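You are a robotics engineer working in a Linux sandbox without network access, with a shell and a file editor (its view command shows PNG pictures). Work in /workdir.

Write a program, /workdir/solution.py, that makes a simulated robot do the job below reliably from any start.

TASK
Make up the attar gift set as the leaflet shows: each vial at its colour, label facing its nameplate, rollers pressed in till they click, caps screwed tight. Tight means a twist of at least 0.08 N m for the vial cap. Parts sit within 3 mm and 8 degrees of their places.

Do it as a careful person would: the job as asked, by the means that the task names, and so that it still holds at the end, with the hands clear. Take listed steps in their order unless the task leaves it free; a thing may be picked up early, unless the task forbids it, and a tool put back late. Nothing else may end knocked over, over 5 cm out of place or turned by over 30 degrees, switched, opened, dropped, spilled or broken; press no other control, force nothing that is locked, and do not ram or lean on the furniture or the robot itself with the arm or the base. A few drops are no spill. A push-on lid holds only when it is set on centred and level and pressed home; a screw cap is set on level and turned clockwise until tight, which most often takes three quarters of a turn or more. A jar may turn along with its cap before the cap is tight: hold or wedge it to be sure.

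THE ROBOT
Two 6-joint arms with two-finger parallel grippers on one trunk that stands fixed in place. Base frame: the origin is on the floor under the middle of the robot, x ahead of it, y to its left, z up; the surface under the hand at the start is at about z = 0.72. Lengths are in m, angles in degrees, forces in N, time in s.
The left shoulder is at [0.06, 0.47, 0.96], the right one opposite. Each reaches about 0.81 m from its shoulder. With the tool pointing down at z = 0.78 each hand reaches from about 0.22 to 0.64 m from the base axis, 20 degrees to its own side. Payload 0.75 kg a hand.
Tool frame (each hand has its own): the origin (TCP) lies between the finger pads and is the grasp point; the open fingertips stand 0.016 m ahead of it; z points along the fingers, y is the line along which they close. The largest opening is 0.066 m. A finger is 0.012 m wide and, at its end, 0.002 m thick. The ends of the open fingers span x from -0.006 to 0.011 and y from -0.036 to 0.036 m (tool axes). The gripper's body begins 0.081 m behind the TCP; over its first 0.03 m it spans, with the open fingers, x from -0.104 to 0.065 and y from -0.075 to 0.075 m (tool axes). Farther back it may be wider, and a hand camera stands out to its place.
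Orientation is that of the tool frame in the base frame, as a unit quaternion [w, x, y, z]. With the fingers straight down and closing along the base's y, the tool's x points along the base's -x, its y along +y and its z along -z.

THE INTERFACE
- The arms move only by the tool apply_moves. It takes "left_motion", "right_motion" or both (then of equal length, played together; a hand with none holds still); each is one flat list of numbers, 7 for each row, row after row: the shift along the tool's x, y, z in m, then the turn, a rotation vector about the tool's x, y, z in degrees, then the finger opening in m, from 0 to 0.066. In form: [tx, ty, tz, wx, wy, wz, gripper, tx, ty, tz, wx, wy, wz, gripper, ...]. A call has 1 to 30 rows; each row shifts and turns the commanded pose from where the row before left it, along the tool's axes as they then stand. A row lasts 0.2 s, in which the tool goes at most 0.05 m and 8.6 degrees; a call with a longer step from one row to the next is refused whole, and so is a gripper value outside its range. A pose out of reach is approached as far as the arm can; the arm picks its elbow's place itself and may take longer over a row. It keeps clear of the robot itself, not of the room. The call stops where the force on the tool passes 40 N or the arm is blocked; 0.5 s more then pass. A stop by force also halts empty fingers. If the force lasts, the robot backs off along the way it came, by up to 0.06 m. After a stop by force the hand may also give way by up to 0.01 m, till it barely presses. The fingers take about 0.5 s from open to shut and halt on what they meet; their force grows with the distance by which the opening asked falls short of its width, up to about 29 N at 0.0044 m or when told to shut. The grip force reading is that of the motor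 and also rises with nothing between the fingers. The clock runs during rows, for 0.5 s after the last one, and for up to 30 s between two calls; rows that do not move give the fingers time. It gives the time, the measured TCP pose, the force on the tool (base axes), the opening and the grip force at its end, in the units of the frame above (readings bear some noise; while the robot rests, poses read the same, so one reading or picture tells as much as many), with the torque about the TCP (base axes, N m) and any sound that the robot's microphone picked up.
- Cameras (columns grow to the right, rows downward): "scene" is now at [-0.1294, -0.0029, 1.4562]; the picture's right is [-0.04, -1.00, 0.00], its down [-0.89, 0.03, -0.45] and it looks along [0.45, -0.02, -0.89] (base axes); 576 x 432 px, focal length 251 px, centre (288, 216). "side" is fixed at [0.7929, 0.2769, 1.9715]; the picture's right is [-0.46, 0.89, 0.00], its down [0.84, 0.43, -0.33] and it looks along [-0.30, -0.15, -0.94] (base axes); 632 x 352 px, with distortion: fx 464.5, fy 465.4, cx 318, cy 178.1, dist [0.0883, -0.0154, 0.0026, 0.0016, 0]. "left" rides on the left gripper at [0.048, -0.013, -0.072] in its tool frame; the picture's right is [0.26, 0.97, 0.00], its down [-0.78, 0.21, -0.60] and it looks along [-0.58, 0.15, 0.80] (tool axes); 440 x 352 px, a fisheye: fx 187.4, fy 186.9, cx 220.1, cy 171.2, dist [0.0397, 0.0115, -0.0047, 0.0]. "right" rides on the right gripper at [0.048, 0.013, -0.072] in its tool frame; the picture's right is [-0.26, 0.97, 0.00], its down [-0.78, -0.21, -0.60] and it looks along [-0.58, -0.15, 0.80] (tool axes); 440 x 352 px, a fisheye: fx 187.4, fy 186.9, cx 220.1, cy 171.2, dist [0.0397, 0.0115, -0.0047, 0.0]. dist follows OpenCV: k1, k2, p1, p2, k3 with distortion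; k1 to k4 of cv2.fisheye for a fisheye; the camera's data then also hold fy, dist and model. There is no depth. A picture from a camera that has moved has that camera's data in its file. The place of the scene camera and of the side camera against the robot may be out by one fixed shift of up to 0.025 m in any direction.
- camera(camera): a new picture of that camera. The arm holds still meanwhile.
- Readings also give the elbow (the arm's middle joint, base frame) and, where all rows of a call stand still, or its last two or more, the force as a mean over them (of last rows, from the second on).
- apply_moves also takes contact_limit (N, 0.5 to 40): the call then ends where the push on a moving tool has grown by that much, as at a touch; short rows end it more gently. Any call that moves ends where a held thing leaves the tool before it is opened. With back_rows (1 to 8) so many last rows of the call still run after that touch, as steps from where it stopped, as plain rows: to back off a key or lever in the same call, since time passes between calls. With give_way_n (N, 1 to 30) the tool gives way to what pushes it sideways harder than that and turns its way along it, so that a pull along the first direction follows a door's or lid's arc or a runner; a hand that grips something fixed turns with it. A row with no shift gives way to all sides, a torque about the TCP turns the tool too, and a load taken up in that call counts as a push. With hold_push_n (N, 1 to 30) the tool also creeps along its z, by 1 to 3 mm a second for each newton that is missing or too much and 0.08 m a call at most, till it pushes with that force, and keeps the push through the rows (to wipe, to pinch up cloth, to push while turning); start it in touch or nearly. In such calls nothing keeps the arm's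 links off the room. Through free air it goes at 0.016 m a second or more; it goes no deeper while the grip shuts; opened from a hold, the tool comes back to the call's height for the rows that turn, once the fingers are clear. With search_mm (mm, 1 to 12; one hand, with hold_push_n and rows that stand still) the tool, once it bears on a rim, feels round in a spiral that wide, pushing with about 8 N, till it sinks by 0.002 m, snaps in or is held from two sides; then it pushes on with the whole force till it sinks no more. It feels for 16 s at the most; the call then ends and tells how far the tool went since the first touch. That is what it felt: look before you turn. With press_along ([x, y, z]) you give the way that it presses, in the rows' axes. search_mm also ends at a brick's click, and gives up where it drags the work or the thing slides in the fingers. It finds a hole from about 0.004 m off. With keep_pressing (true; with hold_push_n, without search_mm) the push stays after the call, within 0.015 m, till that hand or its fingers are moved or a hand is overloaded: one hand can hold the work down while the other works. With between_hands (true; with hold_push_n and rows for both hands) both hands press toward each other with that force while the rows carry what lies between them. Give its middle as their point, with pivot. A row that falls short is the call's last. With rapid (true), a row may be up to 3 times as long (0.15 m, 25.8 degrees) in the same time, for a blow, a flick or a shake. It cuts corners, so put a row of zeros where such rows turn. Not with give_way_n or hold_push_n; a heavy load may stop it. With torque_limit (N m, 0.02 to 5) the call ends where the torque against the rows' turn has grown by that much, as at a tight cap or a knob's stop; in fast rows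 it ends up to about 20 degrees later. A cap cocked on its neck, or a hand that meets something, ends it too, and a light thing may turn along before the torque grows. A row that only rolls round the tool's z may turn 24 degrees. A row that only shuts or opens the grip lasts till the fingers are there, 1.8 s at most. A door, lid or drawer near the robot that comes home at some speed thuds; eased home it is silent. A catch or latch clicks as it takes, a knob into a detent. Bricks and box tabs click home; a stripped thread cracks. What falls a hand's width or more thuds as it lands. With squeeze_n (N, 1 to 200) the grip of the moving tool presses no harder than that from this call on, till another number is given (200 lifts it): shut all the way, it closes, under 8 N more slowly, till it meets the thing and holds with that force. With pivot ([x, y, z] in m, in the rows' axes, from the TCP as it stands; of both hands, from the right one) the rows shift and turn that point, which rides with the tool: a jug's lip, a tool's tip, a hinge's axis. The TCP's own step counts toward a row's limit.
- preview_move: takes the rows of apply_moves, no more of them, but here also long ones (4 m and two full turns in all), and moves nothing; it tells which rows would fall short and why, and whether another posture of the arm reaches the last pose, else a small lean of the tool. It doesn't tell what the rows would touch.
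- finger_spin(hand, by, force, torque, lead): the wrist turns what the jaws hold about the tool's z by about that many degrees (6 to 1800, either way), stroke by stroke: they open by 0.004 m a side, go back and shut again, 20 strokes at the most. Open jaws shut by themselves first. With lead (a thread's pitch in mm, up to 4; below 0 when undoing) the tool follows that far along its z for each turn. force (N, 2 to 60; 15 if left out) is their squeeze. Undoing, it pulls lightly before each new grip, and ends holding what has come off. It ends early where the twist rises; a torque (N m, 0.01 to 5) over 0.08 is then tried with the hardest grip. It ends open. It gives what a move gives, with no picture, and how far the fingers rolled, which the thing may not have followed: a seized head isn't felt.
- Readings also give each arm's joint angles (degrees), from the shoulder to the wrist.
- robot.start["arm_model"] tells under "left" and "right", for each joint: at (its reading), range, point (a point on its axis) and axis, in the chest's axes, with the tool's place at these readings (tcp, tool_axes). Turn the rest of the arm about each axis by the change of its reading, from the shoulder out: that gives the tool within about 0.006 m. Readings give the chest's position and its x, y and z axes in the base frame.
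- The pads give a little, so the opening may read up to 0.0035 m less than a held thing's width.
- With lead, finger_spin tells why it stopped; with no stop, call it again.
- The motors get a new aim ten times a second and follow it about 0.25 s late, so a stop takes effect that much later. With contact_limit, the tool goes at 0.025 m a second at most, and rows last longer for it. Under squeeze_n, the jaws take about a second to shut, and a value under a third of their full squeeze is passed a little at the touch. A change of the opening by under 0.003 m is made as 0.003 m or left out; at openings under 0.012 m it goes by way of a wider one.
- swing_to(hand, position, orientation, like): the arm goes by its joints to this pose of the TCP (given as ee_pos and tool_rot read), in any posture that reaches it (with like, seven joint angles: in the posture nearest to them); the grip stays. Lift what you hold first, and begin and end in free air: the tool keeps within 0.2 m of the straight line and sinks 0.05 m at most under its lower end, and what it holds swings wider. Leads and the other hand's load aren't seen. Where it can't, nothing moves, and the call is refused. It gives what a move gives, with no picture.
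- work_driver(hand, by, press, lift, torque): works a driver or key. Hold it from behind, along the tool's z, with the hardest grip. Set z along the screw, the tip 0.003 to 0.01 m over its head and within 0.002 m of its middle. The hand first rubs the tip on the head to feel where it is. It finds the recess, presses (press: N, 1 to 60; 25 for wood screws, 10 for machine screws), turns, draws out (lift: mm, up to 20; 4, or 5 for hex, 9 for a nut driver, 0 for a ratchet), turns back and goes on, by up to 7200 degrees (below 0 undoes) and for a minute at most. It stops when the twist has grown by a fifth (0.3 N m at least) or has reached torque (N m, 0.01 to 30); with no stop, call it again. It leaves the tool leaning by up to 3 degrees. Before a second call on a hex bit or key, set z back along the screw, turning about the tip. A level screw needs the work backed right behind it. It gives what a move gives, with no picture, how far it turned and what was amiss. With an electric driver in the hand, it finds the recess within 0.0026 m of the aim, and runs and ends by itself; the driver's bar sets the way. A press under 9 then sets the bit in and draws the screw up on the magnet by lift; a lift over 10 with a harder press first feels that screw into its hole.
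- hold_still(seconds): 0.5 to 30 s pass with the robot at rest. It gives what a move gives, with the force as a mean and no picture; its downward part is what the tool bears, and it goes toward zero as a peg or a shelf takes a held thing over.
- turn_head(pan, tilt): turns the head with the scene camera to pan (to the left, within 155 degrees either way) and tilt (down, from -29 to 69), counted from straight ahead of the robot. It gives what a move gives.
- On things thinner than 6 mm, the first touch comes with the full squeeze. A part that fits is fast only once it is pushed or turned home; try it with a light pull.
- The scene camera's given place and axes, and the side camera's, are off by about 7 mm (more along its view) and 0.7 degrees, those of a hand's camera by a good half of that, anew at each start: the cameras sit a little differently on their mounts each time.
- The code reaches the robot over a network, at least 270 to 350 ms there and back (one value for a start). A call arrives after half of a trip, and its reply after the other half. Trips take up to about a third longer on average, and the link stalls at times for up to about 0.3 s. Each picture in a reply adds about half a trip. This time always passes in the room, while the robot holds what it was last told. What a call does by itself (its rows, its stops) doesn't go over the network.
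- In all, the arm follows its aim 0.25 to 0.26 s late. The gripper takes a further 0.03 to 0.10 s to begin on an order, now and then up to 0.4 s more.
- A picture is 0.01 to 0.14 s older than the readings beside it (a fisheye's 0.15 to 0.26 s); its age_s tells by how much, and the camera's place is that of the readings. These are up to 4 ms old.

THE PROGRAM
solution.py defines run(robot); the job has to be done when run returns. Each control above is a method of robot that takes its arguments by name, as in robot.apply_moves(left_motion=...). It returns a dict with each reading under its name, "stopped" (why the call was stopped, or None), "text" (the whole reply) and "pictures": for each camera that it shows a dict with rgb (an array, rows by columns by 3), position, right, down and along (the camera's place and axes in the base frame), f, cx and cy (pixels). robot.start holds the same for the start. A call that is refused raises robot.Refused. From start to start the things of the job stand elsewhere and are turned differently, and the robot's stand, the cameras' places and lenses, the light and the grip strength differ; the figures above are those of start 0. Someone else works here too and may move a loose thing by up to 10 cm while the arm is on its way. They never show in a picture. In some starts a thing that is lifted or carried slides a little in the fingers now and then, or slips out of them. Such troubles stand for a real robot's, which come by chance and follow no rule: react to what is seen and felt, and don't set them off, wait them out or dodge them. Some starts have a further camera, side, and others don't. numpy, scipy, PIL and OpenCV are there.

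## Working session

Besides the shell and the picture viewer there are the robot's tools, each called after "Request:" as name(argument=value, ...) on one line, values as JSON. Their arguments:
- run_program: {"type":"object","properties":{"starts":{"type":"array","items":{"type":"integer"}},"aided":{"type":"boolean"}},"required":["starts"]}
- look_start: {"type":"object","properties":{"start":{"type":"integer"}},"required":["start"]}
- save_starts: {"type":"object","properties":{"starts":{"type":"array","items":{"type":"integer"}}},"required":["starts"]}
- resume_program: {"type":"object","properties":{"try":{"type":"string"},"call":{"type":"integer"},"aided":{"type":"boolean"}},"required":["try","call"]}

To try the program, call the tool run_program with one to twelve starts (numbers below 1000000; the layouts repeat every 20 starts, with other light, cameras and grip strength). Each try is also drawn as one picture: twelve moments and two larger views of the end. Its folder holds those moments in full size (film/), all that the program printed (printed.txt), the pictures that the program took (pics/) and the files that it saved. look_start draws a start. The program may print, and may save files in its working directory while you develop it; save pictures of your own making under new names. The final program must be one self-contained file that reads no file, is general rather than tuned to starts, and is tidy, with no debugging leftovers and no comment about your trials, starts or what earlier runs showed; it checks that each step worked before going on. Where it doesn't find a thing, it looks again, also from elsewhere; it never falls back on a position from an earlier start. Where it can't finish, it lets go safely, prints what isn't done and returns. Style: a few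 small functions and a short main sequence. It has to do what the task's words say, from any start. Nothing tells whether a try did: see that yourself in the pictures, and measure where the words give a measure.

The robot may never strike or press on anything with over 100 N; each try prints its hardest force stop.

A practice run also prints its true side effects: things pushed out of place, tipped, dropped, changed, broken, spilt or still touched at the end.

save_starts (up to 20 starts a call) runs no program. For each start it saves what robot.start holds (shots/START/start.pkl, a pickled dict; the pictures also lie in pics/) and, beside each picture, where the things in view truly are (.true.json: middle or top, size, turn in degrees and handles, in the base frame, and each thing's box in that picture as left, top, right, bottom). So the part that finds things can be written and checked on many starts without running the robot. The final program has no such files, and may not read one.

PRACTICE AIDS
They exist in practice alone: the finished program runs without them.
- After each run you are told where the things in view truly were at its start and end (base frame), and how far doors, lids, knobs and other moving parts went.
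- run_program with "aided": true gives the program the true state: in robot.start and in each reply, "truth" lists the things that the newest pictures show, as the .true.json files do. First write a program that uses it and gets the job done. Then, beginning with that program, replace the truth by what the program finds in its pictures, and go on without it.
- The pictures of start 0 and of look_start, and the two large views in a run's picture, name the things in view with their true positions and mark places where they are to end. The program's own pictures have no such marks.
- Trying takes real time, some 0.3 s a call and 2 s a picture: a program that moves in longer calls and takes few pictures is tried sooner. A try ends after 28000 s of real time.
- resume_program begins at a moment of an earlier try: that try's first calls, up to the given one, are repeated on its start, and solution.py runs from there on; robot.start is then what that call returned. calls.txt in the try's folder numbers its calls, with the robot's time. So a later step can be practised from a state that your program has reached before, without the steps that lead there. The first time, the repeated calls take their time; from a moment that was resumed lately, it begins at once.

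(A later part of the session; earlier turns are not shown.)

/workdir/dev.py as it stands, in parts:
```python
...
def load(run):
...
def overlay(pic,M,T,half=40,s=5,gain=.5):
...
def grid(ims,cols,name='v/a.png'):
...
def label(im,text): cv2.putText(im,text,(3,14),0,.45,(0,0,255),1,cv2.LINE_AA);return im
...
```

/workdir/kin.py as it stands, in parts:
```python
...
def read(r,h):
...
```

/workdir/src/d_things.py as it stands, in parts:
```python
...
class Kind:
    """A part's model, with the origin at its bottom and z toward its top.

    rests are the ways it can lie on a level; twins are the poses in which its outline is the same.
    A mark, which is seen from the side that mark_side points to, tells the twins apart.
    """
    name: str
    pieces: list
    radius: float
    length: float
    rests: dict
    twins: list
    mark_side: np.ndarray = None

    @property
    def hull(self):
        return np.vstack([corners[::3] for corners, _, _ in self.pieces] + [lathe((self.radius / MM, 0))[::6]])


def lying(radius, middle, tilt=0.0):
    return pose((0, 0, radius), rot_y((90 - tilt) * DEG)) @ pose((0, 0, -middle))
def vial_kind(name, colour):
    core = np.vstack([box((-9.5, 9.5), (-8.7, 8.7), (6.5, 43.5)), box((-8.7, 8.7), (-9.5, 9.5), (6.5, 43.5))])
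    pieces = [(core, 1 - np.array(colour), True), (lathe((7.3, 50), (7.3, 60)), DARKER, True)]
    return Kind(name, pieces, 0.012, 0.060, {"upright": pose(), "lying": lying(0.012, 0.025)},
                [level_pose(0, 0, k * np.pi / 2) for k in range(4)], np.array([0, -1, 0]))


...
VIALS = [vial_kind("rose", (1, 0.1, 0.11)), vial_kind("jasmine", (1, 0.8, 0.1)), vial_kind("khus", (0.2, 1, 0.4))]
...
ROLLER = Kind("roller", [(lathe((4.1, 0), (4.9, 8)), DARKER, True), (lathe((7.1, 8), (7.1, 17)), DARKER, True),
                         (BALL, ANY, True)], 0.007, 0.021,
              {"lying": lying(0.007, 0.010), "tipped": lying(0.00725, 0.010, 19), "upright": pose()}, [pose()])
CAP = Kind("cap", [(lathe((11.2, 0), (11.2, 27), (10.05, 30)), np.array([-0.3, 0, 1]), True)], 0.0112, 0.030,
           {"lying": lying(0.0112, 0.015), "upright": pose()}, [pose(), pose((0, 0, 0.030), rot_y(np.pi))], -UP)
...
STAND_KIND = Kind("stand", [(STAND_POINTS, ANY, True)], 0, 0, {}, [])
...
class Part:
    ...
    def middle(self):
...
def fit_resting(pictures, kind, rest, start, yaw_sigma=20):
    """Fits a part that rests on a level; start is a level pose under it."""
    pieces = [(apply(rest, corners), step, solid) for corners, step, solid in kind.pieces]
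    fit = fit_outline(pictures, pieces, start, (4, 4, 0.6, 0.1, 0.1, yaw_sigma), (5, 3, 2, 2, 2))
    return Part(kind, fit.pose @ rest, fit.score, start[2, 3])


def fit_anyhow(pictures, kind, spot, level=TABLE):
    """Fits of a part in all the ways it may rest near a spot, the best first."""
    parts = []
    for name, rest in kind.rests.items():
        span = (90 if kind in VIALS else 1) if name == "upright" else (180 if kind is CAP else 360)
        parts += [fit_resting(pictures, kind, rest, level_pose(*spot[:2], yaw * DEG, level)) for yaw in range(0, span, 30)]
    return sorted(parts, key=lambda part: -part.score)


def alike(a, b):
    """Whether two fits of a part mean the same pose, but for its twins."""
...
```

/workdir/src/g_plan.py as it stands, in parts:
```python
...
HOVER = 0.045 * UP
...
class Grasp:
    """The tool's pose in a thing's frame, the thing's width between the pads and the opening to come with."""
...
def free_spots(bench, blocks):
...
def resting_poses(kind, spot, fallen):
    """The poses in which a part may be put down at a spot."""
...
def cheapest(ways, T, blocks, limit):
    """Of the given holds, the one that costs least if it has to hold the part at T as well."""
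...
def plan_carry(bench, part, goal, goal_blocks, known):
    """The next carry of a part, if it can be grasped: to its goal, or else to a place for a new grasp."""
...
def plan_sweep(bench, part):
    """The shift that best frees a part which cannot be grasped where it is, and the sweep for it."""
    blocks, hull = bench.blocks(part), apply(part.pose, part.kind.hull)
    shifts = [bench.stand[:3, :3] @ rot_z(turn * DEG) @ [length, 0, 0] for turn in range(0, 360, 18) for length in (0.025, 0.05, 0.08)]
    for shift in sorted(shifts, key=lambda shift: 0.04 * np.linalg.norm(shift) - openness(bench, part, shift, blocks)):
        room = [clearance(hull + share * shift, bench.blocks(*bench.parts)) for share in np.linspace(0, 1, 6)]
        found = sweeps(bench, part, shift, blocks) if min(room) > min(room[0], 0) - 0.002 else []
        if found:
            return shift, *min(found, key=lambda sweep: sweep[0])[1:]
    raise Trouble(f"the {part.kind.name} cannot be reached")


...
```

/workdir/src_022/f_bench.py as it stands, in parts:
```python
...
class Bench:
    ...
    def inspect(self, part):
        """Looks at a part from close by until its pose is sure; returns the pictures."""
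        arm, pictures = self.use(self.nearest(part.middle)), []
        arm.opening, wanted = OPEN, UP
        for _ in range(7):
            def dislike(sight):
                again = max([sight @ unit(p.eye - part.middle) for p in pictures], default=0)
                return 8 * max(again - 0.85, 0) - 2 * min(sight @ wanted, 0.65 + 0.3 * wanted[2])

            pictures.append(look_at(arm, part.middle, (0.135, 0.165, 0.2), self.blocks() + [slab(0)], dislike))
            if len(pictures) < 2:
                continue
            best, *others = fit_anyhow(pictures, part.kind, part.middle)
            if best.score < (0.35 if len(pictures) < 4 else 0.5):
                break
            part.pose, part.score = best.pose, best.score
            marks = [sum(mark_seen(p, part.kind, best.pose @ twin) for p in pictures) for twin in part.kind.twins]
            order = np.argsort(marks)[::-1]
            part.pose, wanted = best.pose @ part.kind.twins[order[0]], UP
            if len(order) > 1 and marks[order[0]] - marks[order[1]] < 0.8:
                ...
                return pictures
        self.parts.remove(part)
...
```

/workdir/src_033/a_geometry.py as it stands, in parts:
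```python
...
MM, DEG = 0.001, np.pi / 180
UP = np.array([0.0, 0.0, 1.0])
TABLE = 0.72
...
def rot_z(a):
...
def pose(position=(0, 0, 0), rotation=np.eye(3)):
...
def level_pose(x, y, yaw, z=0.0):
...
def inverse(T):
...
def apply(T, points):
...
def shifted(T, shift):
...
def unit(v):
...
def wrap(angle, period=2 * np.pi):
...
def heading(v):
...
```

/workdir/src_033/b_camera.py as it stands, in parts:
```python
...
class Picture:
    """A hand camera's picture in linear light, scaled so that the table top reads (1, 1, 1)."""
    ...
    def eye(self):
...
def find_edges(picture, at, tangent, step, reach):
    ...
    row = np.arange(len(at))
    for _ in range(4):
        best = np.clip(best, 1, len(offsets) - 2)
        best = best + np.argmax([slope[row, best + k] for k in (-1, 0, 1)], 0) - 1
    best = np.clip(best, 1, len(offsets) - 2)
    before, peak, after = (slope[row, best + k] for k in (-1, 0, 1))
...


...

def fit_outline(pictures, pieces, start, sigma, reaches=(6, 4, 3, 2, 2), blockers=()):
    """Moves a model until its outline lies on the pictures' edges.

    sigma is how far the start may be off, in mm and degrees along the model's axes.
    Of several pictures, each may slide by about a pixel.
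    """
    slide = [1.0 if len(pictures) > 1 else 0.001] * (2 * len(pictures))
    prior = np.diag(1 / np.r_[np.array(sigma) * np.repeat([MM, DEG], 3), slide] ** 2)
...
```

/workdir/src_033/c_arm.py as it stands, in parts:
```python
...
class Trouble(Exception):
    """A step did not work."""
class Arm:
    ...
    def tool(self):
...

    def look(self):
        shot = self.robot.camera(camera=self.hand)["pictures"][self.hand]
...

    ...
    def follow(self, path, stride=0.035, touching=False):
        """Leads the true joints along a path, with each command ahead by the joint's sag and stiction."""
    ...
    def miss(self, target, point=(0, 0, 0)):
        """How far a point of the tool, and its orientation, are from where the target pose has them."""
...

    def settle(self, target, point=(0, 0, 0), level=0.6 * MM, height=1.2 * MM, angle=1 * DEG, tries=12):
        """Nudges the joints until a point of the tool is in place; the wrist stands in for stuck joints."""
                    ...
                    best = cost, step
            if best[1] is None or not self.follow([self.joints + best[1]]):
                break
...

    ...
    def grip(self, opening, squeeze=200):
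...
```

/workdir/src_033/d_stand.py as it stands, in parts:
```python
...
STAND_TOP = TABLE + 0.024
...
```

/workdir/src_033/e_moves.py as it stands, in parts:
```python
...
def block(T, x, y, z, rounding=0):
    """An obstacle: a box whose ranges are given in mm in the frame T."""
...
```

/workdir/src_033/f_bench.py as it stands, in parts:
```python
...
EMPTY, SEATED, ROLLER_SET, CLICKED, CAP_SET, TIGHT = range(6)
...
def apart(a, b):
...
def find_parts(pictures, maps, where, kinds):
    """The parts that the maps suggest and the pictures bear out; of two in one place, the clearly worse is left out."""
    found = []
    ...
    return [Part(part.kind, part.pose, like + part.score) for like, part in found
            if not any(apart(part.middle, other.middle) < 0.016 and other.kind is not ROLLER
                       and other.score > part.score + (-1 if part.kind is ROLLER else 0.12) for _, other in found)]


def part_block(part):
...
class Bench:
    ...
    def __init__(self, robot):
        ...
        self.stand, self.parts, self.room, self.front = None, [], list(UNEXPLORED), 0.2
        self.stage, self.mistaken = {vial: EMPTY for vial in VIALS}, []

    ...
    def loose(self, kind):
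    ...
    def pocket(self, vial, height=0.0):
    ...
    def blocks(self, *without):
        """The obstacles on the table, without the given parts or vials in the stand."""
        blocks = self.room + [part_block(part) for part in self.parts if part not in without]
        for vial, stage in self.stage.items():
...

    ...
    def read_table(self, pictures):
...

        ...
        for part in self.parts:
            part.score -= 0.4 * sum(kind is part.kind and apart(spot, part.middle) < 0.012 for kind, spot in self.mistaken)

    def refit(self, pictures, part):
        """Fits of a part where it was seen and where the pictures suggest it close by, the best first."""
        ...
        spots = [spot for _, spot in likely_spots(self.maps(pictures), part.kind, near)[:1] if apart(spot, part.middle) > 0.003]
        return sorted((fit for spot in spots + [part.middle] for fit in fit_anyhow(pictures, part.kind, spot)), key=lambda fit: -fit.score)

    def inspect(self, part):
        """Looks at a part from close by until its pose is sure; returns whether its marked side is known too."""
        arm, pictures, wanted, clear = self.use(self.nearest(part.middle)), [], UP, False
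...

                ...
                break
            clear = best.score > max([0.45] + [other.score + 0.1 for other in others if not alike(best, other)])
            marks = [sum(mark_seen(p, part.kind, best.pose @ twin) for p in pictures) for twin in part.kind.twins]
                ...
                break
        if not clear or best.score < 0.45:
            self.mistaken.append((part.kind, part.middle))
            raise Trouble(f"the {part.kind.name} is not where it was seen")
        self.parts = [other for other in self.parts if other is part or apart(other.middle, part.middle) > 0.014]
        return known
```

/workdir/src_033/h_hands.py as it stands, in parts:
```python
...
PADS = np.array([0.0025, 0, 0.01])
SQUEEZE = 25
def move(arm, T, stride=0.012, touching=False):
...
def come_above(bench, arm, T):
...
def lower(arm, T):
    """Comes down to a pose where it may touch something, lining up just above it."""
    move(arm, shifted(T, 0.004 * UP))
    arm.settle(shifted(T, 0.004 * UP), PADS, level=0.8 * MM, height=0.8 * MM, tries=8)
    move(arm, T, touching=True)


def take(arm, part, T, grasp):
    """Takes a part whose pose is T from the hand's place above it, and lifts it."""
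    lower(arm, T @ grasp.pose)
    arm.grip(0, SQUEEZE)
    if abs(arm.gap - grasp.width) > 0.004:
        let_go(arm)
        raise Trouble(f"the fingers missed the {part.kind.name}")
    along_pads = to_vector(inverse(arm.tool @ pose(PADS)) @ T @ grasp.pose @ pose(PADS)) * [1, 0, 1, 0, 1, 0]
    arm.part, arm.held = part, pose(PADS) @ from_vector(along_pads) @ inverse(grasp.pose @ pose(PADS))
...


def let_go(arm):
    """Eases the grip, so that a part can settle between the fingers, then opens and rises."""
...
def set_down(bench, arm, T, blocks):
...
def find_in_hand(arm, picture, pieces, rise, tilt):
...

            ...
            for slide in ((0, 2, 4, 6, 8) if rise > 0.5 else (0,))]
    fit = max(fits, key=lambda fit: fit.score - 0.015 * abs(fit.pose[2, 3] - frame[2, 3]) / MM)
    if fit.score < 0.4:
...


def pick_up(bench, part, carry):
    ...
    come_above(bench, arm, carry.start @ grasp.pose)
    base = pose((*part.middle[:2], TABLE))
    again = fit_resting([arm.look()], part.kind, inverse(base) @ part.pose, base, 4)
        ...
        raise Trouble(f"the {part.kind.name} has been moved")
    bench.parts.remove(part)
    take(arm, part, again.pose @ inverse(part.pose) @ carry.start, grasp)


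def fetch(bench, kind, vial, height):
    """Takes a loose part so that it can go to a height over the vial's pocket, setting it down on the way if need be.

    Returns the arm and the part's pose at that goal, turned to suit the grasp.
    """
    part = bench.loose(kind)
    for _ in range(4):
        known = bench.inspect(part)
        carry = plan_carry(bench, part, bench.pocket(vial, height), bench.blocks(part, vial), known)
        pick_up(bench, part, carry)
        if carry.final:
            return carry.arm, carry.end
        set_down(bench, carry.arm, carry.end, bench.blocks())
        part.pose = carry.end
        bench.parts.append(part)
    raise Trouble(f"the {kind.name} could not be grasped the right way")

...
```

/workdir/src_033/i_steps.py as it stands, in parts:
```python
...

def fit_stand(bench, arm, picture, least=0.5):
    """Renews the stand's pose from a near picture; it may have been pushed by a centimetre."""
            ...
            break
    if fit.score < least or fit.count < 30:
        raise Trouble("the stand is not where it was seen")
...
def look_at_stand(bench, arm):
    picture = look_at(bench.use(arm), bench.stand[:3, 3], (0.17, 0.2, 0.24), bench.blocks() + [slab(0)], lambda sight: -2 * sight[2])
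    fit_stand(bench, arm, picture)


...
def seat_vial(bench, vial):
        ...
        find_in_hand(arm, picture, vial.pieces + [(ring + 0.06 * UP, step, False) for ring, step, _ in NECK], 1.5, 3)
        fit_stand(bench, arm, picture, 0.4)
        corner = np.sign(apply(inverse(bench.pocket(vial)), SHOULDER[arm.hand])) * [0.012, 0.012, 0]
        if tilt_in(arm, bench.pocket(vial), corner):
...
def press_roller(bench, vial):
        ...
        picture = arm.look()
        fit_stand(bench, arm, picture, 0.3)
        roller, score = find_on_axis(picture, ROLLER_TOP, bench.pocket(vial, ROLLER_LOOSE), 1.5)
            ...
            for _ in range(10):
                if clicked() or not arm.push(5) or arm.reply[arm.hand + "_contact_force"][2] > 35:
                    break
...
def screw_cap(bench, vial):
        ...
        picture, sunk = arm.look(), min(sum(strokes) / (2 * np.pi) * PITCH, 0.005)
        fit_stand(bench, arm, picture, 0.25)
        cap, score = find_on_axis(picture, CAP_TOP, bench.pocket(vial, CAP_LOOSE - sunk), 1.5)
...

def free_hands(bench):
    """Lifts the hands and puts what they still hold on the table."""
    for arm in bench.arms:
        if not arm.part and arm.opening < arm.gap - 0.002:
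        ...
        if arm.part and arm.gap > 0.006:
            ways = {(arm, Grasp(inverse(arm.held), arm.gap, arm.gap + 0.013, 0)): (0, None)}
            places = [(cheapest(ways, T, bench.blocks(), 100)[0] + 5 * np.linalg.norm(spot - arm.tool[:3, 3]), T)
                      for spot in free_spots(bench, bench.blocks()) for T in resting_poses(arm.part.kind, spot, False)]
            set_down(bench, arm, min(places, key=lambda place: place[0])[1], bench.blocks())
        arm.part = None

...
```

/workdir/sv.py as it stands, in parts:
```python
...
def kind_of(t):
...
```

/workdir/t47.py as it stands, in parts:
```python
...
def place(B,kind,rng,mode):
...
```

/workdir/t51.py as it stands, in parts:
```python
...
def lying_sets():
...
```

View /workdir/v/a.png

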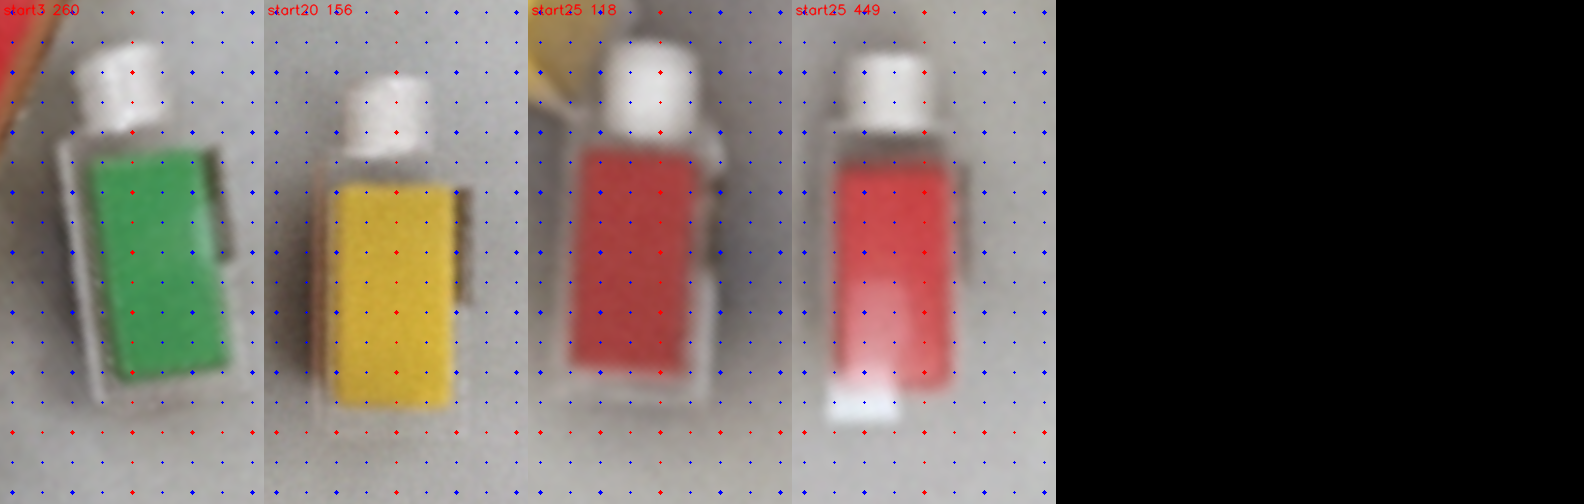

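```bash
cd /workdir && cat > t52.py <<'E'
from t51 import *
def upright_sets():
    if os.path.exists('v/upr.pkl'): S=pickle.load(open('v/upr.pkl','rb'))
    else:
        S=[]
        for f in sorted(glob.glob('runs/033*/log.pkl')+glob.glob('runs/022*/log.pkl')):
            P=pickle.load(open(f,'rb'))['pics'];G=[]
            for p in P:
                if p['tag'].startswith('look_at<insp'):
                    if G and p['n']-G[-1][-1]['n']<=3: G[-1].append(p)
                    else: G.append([p])
            for g in G:
                A=[np.eye(3)-np.outer(d,d) for d in [p['tool'][:3,:3]@unit(np.array([-.27,0,1])) for p in g]]
                x=np.linalg.lstsq(np.vstack(A),np.concatenate([a@p['pose'][:3,3] for a,p in zip(A,g)]),rcond=None)[0]
                c=sorted([t for t in g[-1]['truth'] or [] if kind_of(t)],key=lambda t:np.linalg.norm(t['centre']-x))
                if c and len(g)>1 and 'attar vial' in c[0]['name'] and c[0]['tilt']<5 and c[0]['centre'][2]<.753: S.append((f[5:-8],g,c[0]))
        pickle.dump(S,open('v/upr.pkl','wb'))
    for _,g,_ in S:
        for p in g: p['pic']=Picture(p['shot'],p['pose'])
    return S
COL={'rose':(1,.1,.11),'jasmine':(1,.8,.1),'khus':(.2,1,.4)}
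def setstep(w):
    for v in VIALS:
        s=1-np.array(COL[v.name]);v.pieces[0]=(v.pieces[0][0],s-w*s.mean(),True)
if __name__=='__main__':
  L=lying_sets();L=[L[i] for i in (0,1,6,7,8,14,16,20,21,22)];U=upright_sets()[::2];print(len(U))
  for w in map(float,sys.argv[1:]):
    setstep(w)
    for tag,S in (('lying',L),('upright',U)):
        R=[]
        for run,g,t in S:
            kind=KIND[t['name'].split()[0]];c=np.array(t['centre'])
            if tag=='lying': c=c-.005*rot_z(t['yaw']*DEG)[:,0]*0
            best,*o=fit_anyhow([p['pic'] for p in g[-3:]],kind,c)
            yaw=wrap(heading(best.pose[:,2])-t['yaw']*DEG) if tag=='lying' else wrap(heading(best.pose[:,0])-t['yaw']*DEG,np.pi/2)
            R.append((best.score,best.score-max(q.score for q in o if not alike(best,q)),yaw/DEG))
        R=np.array(R);print(w,tag,'score',R[:,0].mean().round(2),np.sort(R[:,0])[:4],'margin',R[:,1].mean().round(2),np.sort(R[:,1])[:4],'yaw',np.sort(abs(R[:,2]))[::-1][:4].round(0),flush=True)
E
export OMP_NUM_THREADS=1; python t52.py 0 0.5 > v/o1.txt & sleep 45; python t52.py 0.8 1.0 > v/o2.txt; wait; cat v/o1.txt v/o2.txt
```

```text
27
0.0 lying score 0.53 [0.36 0.4  0.52 0.54] margin 0.17 [0.09 0.1  0.17 0.17] yaw [180.  10.   8.   7.]
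0.0 upright score 0.61 [0.31 0.33 0.46 0.46] margin 0.25 [0.01 0.01 0.07 0.1 ] yaw [17. 13. 10.  8.]
0.5 lying score 0.54 [0.36 0.41 0.55 0.56] margin 0.12 [0.   0.02 0.09 0.13] yaw [10.  8.  7.  4.]
0.5 upright score 0.64 [0.39 0.4  0.46 0.46] margin 0.29 [0.02 0.09 0.1  0.13] yaw [13.  7.  6.  4.]
27
0.8 lying score 0.54 [0.4  0.41 0.47 0.51] margin 0.13 [0.02 0.05 0.08 0.09] yaw [10.  8.  7.  4.]
0.8 upright score 0.65 [0.38 0.39 0.46 0.49] margin 0.33 [0.07 0.1  0.11 0.18] yaw [38.  6.  5.  4.]
1.0 lying score 0.53 [0.38 0.39 0.5  0.53] margin 0.19 [0.03 0.03 0.1  0.14] yaw [11.  8.  4.  4.]
1.0 upright score 0.51 [0.15 0.26 0.28 0.29] margin 0.26 [0.01 0.02 0.11 0.13] yaw [16. 13. 11.  8.]
```

```bash
cd /workdir && cat > t53.py <<'E'
from t52 import *
setstep(.7);L=lying_sets();ims=[]
for i in (6,7,1):
    run,g,t=L[i];kind=KIND[t['name'].split()[0]];c=np.array(t['centre'])
    for p in g:
        yaw=t['yaw']*DEG
        f=max((fit_resting([p['pic']],kind,kind.rests['lying'],level_pose(*(c[:2]+[x,y]),yaw,TABLE)) for x in (-.004,0,.004,.008) for y in (-.004,0,.004)),key=lambda f:f.score)
        print(run,p['n'],p['hand'],'%.2f'%f.score,(f.middle-c)*1e3,'%.0f'%(heading(f.pose[:,2])/DEG),p['readings']/DEG)
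        ims.append(label(overlay(p['pic'],kind.pieces,f.pose,50,3),'%d %.2f'%(p['n'],f.score)))
grid(ims,5)
E
python t53.py
```

```text
033_start20 146 right 0.65 [ 1.08 -0.73 -0.36] 160 [ 40.92  40.76  71.12  -0.6   54.13 120.4 ]
033_start20 148 right 0.55 [ 3.1  -1.45  0.01] 159 [ 30.31  50.07  64.44  31.92  60.56 153.81]
033_start20 150 right 0.83 [-0.11  0.55  0.29] 159 [ 53.32  57.71  56.7  -35.1   59.94  88.81]
033_start20 152 right 0.63 [ 1.73 -0.89 -0.31] 160 [ 46.24  40.94  82.82 -25.99  30.43 -14.88]
033_start20 154 right 0.59 [ 1.46  0.21 -0.24] 159 [ 48.65  62.16  42.3  -15.62  70.03 131.61]
033_start20 156 right 0.63 [ 2.32 -0.51 -1.43] 158 [ 42.83  63.82  35.17  -1.29  81.11 162.2 ]
033_start20 219 right 0.59 [ 1.28 -0.83 -0.6 ] 160 [ 41.    41.19  71.16  -0.41  54.05 120.29]
033_start20 221 right 0.53 [ 3.07 -1.16  0.03] 160 [ 30.48  49.77  64.75  31.79  60.45 154.12]
033_start20 223 right 0.88 [-0.09  0.65  0.51] 158 [ 53.09  57.69  56.73 -34.79  60.23  88.7 ]
033_start20 225 right 0.67 [ 2.72  0.49 -0.75] 158 [ 46.07  40.68  82.76 -25.6   30.54 -16.2 ]
022_start3 301 right 0.68 [-2.33 -3.02 -0.06] -168 [ 48.52  27.29  90.87   4.61  60.85 143.41]
022_start3 303 right 0.72 [-2.88 -4.57  0.15] -169 [ 28.77  31.43  92.44  37.78  64.46 126.6 ]
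022_start3 305 right 0.68 [-2.84 -3.72 -0.12] -169 [ 16.01  50.31  85.32  58.32  82.26 -15.79]
```

View /workdir/v/a.png

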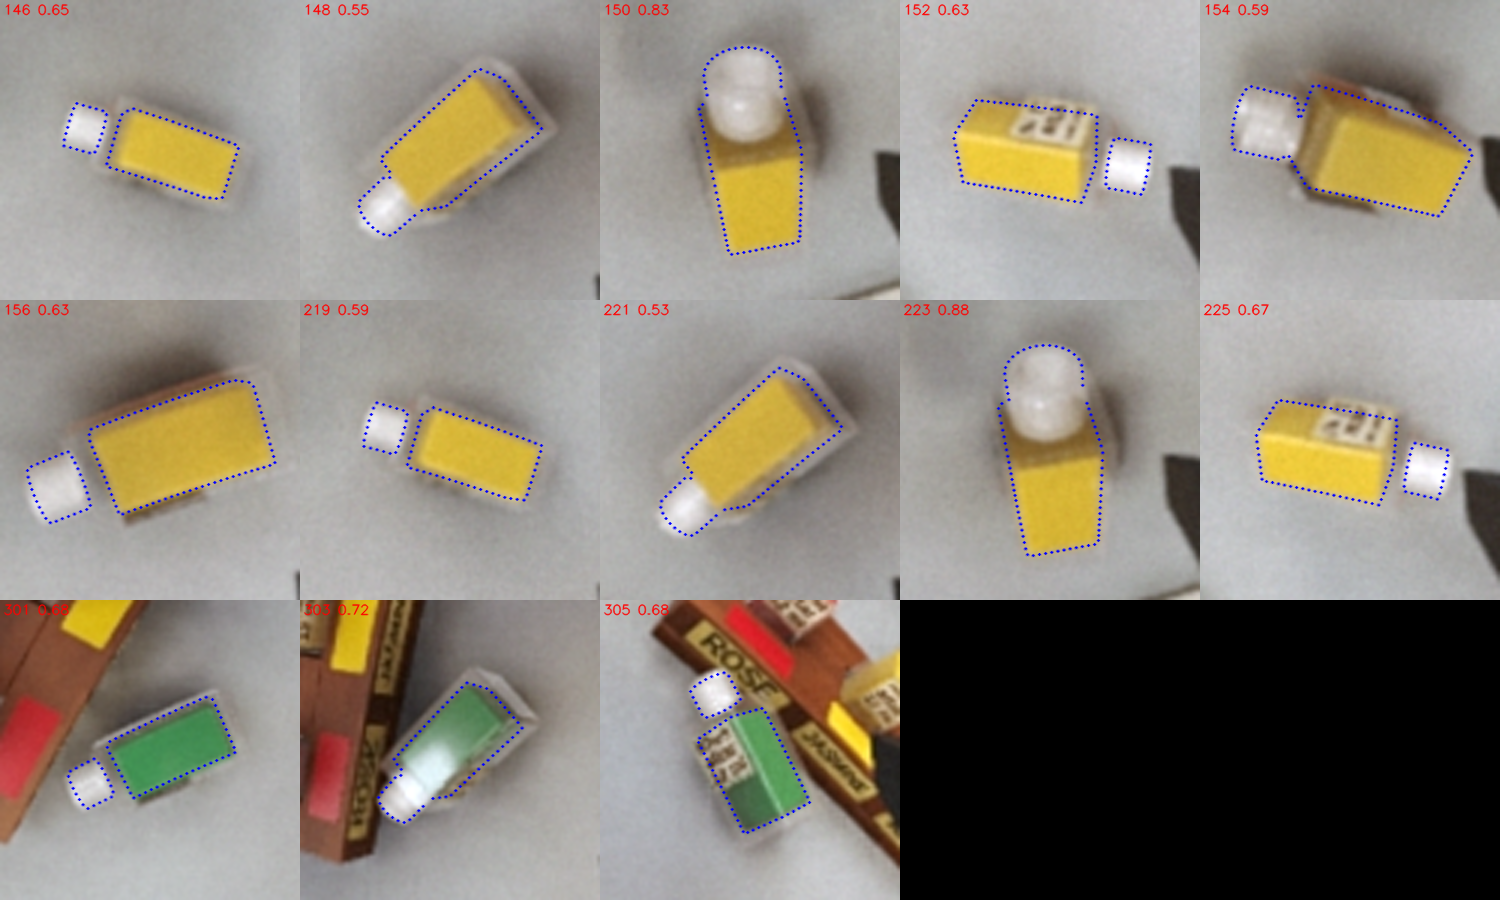

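```bash
cd /workdir && cat > t54.py <<'E'
from t52 import *
import time
src=open('src/b_camera.py').read();src=src[src.index('def fit_outline'):]
def all_sets():
    if os.path.exists('v/insp.pkl'): S=pickle.load(open('v/insp.pkl','rb'))
    else:
        S=[];seen={}
        for f in sorted(glob.glob('runs/033*/log.pkl')+glob.glob('runs/022*/log.pkl')):
            P=pickle.load(open(f,'rb'))['pics'];G=[]
            for p in P:
                if p['tag'].startswith('look_at<insp'):
                    if G and p['n']-G[-1][-1]['n']<=3: G[-1].append(p)
                    else: G.append([p])
            for g in G:
                A=[np.eye(3)-np.outer(d,d) for d in [p['tool'][:3,:3]@unit(np.array([-.27,0,1])) for p in g]]
                x=np.linalg.lstsq(np.vstack(A),np.concatenate([a@p['pose'][:3,3] for a,p in zip(A,g)]),rcond=None)[0]
                c=sorted([t for t in g[-1]['truth'] or [] if kind_of(t)],key=lambda t:np.linalg.norm(t['centre']-x))
                if c and len(g)>1 and np.linalg.norm((c[0]['centre']-x)[:2])<.04:
                    k=(f,tuple(c[0]['centre']));seen[k]=seen.get(k,0)+1
                    if seen[k]<3: S.append((f[5:-8],g[-3:],c[0]))
        pickle.dump(S,open('v/insp.pkl','wb'))
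    for _,g,_ in S:
        for p in g: p['pic']=Picture(p['shot'],p['pose'])
    return S
def variant(slide,reaches,second):
    import dev
    exec(src.replace('1.0 if len',f'{slide} if len'),vars(dev))
    def fr(pictures,kind,rest,start,re=reaches):
        pieces=[(apply(rest,c),s,o) for c,s,o in kind.pieces]
        fit=dev.fit_outline(pictures,pieces,start,(4,4,.6,.1,.1,20),re);return fit,rest
    def fa(pictures,kind,spot):
        F=[]
        for name,rest in kind.rests.items():
            span=(90 if kind in VIALS else 1) if name=='upright' else (180 if kind is CAP else 360)
            F+=[fr(pictures,kind,rest,level_pose(*spot[:2],yaw*DEG,TABLE)) for yaw in range(0,span,30)]
        F.sort(key=lambda f:-f[0].score)
        if second:
            F+=[fr(pictures,kind,rest,level_pose(*f.pose[:2,3],heading(f.pose[:,0])+t,TABLE)) for f,rest in F[:second] for t in (0,np.pi)]
        return sorted([Part(kind,f.pose@rest,f.score) for f,rest in F],key=lambda p:-p.score)
    return fa
if __name__=='__main__':
  S=all_sets();setstep(.7)
  cat=lambda t:('vial' if 'attar' in t['name'] else kind_of(t))+('U' if t['tilt']<30 else 'L')
  from collections import Counter;print(Counter(cat(t) for _,_,t in S))
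  for v in sys.argv[1:]:
    fa=variant(*eval(v));t0=time.time()
    for tag in ('vialL','vialU','rollerL','capL'):
        R=[];sub=[s for s in S if cat(s[2])==tag];sub=sub[::max(len(sub)//14,1)]
        for run,g,t in sub:
            kind=KIND[kind_of(t)];c=np.array(t['centre'])
            best,*o=fa([p['pic'] for p in g],kind,c)
            best,*o=fa([p['pic'] for p in g],kind,best.middle) if 0 else (best,*o)
            yaw=wrap(heading(best.pose[:,2])-t['yaw']*DEG) if tag=='vialL' else wrap(heading(best.pose[:,0])-t['yaw']*DEG,np.pi/2) if tag=='vialU' else wrap(heading(best.pose[:,2])-t['yaw']*DEG,np.pi/2)
            R.append((best.score,best.score-max(q.score for q in o if not alike(best,q)),yaw/DEG))
        R=np.array(R);print(v,tag,'score',R[:,0].mean().round(2),np.sort(R[:,0])[:3],'margin',R[:,1].mean().round(2),np.sort(R[:,1])[:3],'yaw',np.sort(abs(R[:,2]))[::-1][:3].round(0),'%.0fs'%(time.time()-t0),flush=True)
E
export OMP_NUM_THREADS=1; python t54.py "1,(5,3,2,2,2),0" "2,(5,3,2,2,2),0" "2,(7,5,3,2,2),0" > v/o1.txt & sleep 40; python t54.py "2,(5,3,2,2,2),3" "1.5,(6,4,3,2,2),3"  > v/o2.txt; wait; cat v/o1.txt v/o2.txt
```

```text
Counter({'vialU': 48, 'rollerL': 46, 'capL': 23, 'vialL': 7})
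1,(5,3,2,2,2),0 vialL score 0.53 [0.34 0.43 0.54] margin 0.12 [0.   0.01 0.09] yaw [179.  10.   8.] 3s
1,(5,3,2,2,2),0 vialU score 0.63 [0.45 0.47 0.49] margin 0.31 [0.05 0.15 0.18] yaw [15.  6.  2.] 10s
1,(5,3,2,2,2),0 rollerL score 0.62 [0.4  0.42 0.44] margin 0.18 [0.   0.03 0.08] yaw [27.  3.  2.] 23s
1,(5,3,2,2,2),0 capL score 0.89 [0.74 0.81 0.81] margin 0.54 [0.3  0.42 0.42] yaw [2. 2. 2.] 26s
2,(5,3,2,2,2),0 vialL score 0.53 [0.35 0.44 0.52] margin 0.12 [0.01 0.02 0.09] yaw [180.  10.   8.] 3s
2,(5,3,2,2,2),0 vialU score 0.61 [0.35 0.46 0.5 ] margin 0.28 [0.05 0.1  0.17] yaw [20. 11.  6.] 10s
2,(5,3,2,2,2),0 rollerL score 0.61 [0.41 0.41 0.45] margin 0.16 [0.03 0.04 0.05] yaw [24.  2.  2.] 23s
2,(5,3,2,2,2),0 capL score 0.86 [0.37 0.74 0.77] margin 0.5 [0.05 0.32 0.41] yaw [18.  2.  1.] 26s
2,(7,5,3,2,2),0 vialL score 0.61 [0.5  0.55 0.58] margin 0.14 [0.09 0.12 0.12] yaw [8. 7. 4.] 3s
2,(7,5,3,2,2),0 vialU score 0.67 [0.54 0.55 0.58] margin 0.33 [0.15 0.19 0.26] yaw [5. 5. 3.] 11s
2,(7,5,3,2,2),0 rollerL score 0.67 [0.49 0.52 0.55] margin 0.23 [0.11 0.11 0.15] yaw [3. 2. 2.] 25s
2,(7,5,3,2,2),0 capL score 0.9 [0.82 0.82 0.86] margin 0.53 [0.39 0.4  0.48] yaw [2. 2. 1.] 28s
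Counter({'vialU': 48, 'rollerL': 46, 'capL': 23, 'vialL': 7})
2,(5,3,2,2,2),3 vialL score 0.62 [0.5  0.58 0.58] margin 0.13 [0.06 0.09 0.11] yaw [8. 7. 4.] 4s
2,(5,3,2,2,2),3 vialU score 0.68 [0.54 0.56 0.62] margin 0.34 [0.16 0.24 0.28] yaw [5. 5. 4.] 13s
2,(5,3,2,2,2),3 rollerL score 0.69 [0.5  0.56 0.57] margin 0.24 [0.13 0.14 0.15] yaw [3. 2. 2.] 30s
2,(5,3,2,2,2),3 capL score 0.93 [0.83 0.86 0.87] margin 0.56 [0.33 0.41 0.5 ] yaw [2. 1. 1.] 36s
1.5,(6,4,3,2,2),3 vialL score 0.62 [0.57 0.6  0.61] margin 0.12 [0.07 0.08 0.1 ] yaw [8. 7. 4.] 4s
1.5,(6,4,3,2,2),3 vialU score 0.69 [0.57 0.62 0.63] margin 0.36 [0.23 0.25 0.28] yaw [5. 4. 4.] 14s
1.5,(6,4,3,2,2),3 rollerL score 0.69 [0.51 0.56 0.57] margin 0.23 [0.11 0.14 0.15] yaw [4. 4. 3.] 31s
1.5,(6,4,3,2,2),3 capL score 0.93 [0.83 0.84 0.89] margin 0.56 [0.32 0.43 0.47] yaw [2. 1. 1.] 37s
```

```bash
cd /workdir && python - <<'E'
def sub(p,*pairs):
    s=open(p).read()
    for a,b in pairs:
        assert s.count(a)==1,(p,a,s.count(a)); s=s.replace(a,b)
    open(p,'w').write(s)
sub('src/b_camera.py',("slide = [1.0 if","slide = [1.5 if"),("each may slide by about a pixel","each may slide by a pixel or two"))
sub('src/d_things.py',
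("pieces = [(core, 1 - np.array(colour), True), (lathe","step = 1 - np.array(colour)\n    pieces = [(core, step - 0.6 * step.mean(), True), (lathe"),
('''(4, 4, 0.6, 0.1, 0.1, yaw_sigma), (5, 3, 2, 2, 2))''','''(4, 4, 0.6, 0.1, 0.1, yaw_sigma), (7, 5, 3, 2, 2))'''),
('''    parts = []
    for name, rest in kind.rests.items():
        span = (90 if kind in VIALS else 1) if name == "upright" else (180 if kind is CAP else 360)
        parts += [fit_resting(pictures, kind, rest, level_pose(*spot[:2], yaw * DEG, level)) for yaw in range(0, span, 30)]
    return sorted(parts, key=lambda part: -part.score)
''','''    fits = []
    for name, rest in kind.rests.items():
        span = (90 if kind in VIALS else 1) if name == "upright" else (180 if kind is CAP else 360)
        fits += [(fit_resting(pictures, kind, rest, level_pose(*spot[:2], yaw * DEG, level)), rest) for yaw in range(0, span, 30)]
    parts = [part for part, _ in fits]
    for part, rest in sorted(fits, key=lambda fit: -fit[0].score)[:2]:
        base = part.pose @ inverse(rest)
        parts += [fit_resting(pictures, kind, rest, level_pose(*base[:2, 3], heading(base[:, 0]) + turn, level)) for turn in (0, np.pi)]
    return sorted(parts, key=lambda part: -part.score)
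'''))
sub('src/c_arm.py',
('''    def look(self):''','''    @property
    def load(self):
        """How hard something pushes the tool up, the joints' friction included."""
        return self.reply[self.hand + "_contact_force"][2]

    def look(self):'''),
('''    def settle(self, target''','''    def blocked(self, target):
        return self.load > 13 and self.miss(target)[2] < 0

    def settle(self, target'''),
("if best[1] is None or not self.follow([self.joints + best[1]]):","if best[1] is None or self.blocked(target) or not self.follow([self.joints + best[1]]):"))
sub('src/f_bench.py',
('''            if not any(apart(part.middle, other.middle) < 0.016 and other.kind is not ROLLER
                       and other.score > part.score + (-1 if part.kind is ROLLER else 0.12) for _, other in found)]''',
'''            if part.kind in VIALS or not any(
                apart(part.middle, other.middle) < 0.016 and other.kind is not ROLLER
                and other.score > part.score + (-1 if part.kind is ROLLER else 0.12) for _, other in found)]'''),
('''of two in one place, the clearly worse is left out."""''','''no roller or cap where something else fits better."""'''),
('''        self.stage, self.mistaken = {vial: EMPTY for vial in VIALS}, []''','''        self.stage, self.mistaken, self.snags = {vial: EMPTY for vial in VIALS}, [], []'''),
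("blocks = self.room + [part_block(part)","blocks = self.room + self.snags + [part_block(part)"),
('''< 0.012 for kind, spot in self.mistaken)
''','''< 0.012 for kind, spot in self.mistaken)
        self.parts = [part for part in self.parts if part.kind not in VIALS or part is self.loose(part.kind)]
'''),
("for fit in fit_anyhow(pictures, part.kind, spot))","for fit in fit_anyhow(pictures, part.kind, spot, part.level))"),
("[other.score + 0.1 for other in others","[other.score + 0.08 for other in others"),
("        if not clear or best.score < 0.45:\n","        if best.score < 0.45:\n"),
("        return known\n","        return known and clear\n"),
('''        """Looks at a part from close by until its pose is sure; returns whether its marked side is known too."""''',
 '''        """Looks at a part from close by; returns whether its pose is sure, marked side and all."""'''))
sub('src/h_hands.py',
('''    """Comes down to a pose where it may touch something, lining up just above it."""
    move(arm, shifted(T, 0.004 * UP))
    arm.settle(shifted(T, 0.004 * UP), PADS, level=0.8 * MM, height=0.8 * MM, tries=8)
    move(arm, T, touching=True)
''','''    """Comes down to a pose where it may touch something, lining up just above it; returns whether the way was free."""
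    above = shifted(T, 0.004 * UP)
    move(arm, above)
    arm.settle(above, PADS, level=0.8 * MM, height=0.8 * MM, tries=8)
    if arm.blocked(above):
        return False
    move(arm, T, touching=True)
    return True
'''),
('''    lower(arm, T @ grasp.pose)
    arm.grip(0, SQUEEZE)
    if abs(arm.gap - grasp.width) > 0.004:
        let_go(arm)
        raise Trouble(f"the fingers missed the {part.kind.name}")
''','''    if not lower(arm, T @ grasp.pose):
        move(arm, shifted(arm.tool, HOVER))
        raise Trouble(f"something is in the fingers' way beside the {part.kind.name}")
    arm.grip(0, SQUEEZE)
    if abs(arm.gap - grasp.width) > 0.004:
        let_go(arm)
        raise Trouble(f"the fingers missed the {part.kind.name}")
'''),
("fit.score - 0.015 * abs","fit.score - 0.035 * abs"),
("base = pose((*part.middle[:2], TABLE))","base = pose((*part.middle[:2], part.level))"),
('''    bench.parts.remove(part)
    take(arm, part, again.pose @ inverse(part.pose) @ carry.start, grasp)
''','''    bench.parts.remove(part)
    start = again.pose @ inverse(part.pose) @ carry.start
    bench.snags.append(block(start @ grasp.pose, (2, 3), np.array([-0.5, 0.5]) * grasp.opening / MM, (15, 16)))
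    take(arm, part, start, grasp)
    bench.snags.clear()


def sweep_free(bench, part):
    """Shifts a part that cannot be grasped where it lies, with the shut fingertips just high enough to pass the rack."""
    shift, arm, first, last = plan_sweep(bench, part)
    arm.opening = 0
    come_above(bench, arm, first)
    if lower(arm, shifted(first, -0.005 * UP)):
        move(arm, shifted(last, -0.005 * UP), 0.005, touching=True)
        part.pose = shifted(part.pose, shift)
    move(arm, shifted(arm.tool, HOVER))
'''),
('''    for _ in range(4):
        known = bench.inspect(part)
        carry = plan_carry(bench, part, bench.pocket(vial, height), bench.blocks(part, vial), known)
''','''    for _ in range(7):
        known = bench.inspect(part)
        carry = plan_carry(bench, part, bench.pocket(vial, height), bench.blocks(part, vial), known)
        if carry is None:
            sweep_free(bench, part)
            continue
'''),
("        part.pose = carry.end\n","        part.pose, part.level = carry.end, TABLE\n"))
sub('src/g_plan.py',("    blocks, hull = bench.blocks(part), apply","    bench.snags.clear()\n    blocks, hull = bench.blocks(part), apply"))
sub('src/i_steps.py',
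("def fit_stand(bench, arm, picture, least=0.5):","def fit_stand(bench, arm, picture):"),
("if fit.score < least or","if fit.score < 0.55 or"),
("        fit_stand(bench, arm, picture, 0.4)\n        corner","        fit_stand(bench, arm, picture)\n        corner"),
("    fit_stand(bench, arm, picture, 0.4)\n    neck","    fit_stand(bench, arm, picture)\n    neck"),
("picture, 0.3)","picture)"),("picture, 0.25)","picture)"),
('''arm.reply[arm.hand + "_contact_force"][2] > 35''','''arm.load > 35'''),
('''def free_hands(bench):
    """Lifts the hands and puts what they still hold on the table."""
''','''def put_away(bench, arm):
    """Puts what the hand holds on the nearest free place."""
    kind, T = arm.part.kind, arm.tool @ arm.held
    if kind is STAND_KIND:
        return set_down(bench, arm, level_pose(*T[:2, 3], heading(T[:, 0]), STAND_TOP), bench.room)
    ways, blocks = {(arm, Grasp(inverse(arm.held), arm.gap, arm.gap + 0.013, 0)): (0, None)}, bench.blocks()
    places = [place for spot in free_spots(bench, blocks) for place in resting_poses(kind, spot, False)]
    set_down(bench, arm, min(places, key=lambda place: cheapest(ways, place, blocks, 100)[0] + 5 * apart(place[:, 3], T[:, 3])), blocks)


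def free_hands(bench):
    """Lifts the hands and puts what they still hold on the table."""
'''),
('''            ways = {(arm, Grasp(inverse(arm.held), arm.gap, arm.gap + 0.013, 0)): (0, None)}
            places = [(cheapest(ways, T, bench.blocks(), 100)[0] + 5 * np.linalg.norm(spot - arm.tool[:3, 3]), T)
                      for spot in free_spots(bench, bench.blocks()) for T in resting_poses(arm.part.kind, spot, False)]
            set_down(bench, arm, min(places, key=lambda place: place[0])[1], bench.blocks())
''','''            put_away(bench, arm)
'''))
E
grep -n "next_step" -A8 src/i_steps.py | tail -12
```

```text
226:def next_step(bench):
227-    """Does what comes next: the vials first, then the rollers, then the caps."""
228-    vial = min(VIALS, key=lambda vial: (bench.stage[vial] + 1) // 2)
229-    if not any(bench.stage.values()):
230-        place_stand(bench)
231-    (seat_vial, set_roller, press_roller, set_cap, screw_cap)[bench.stage[vial]](bench, vial)
232-    bench.stage[vial] += 1
```

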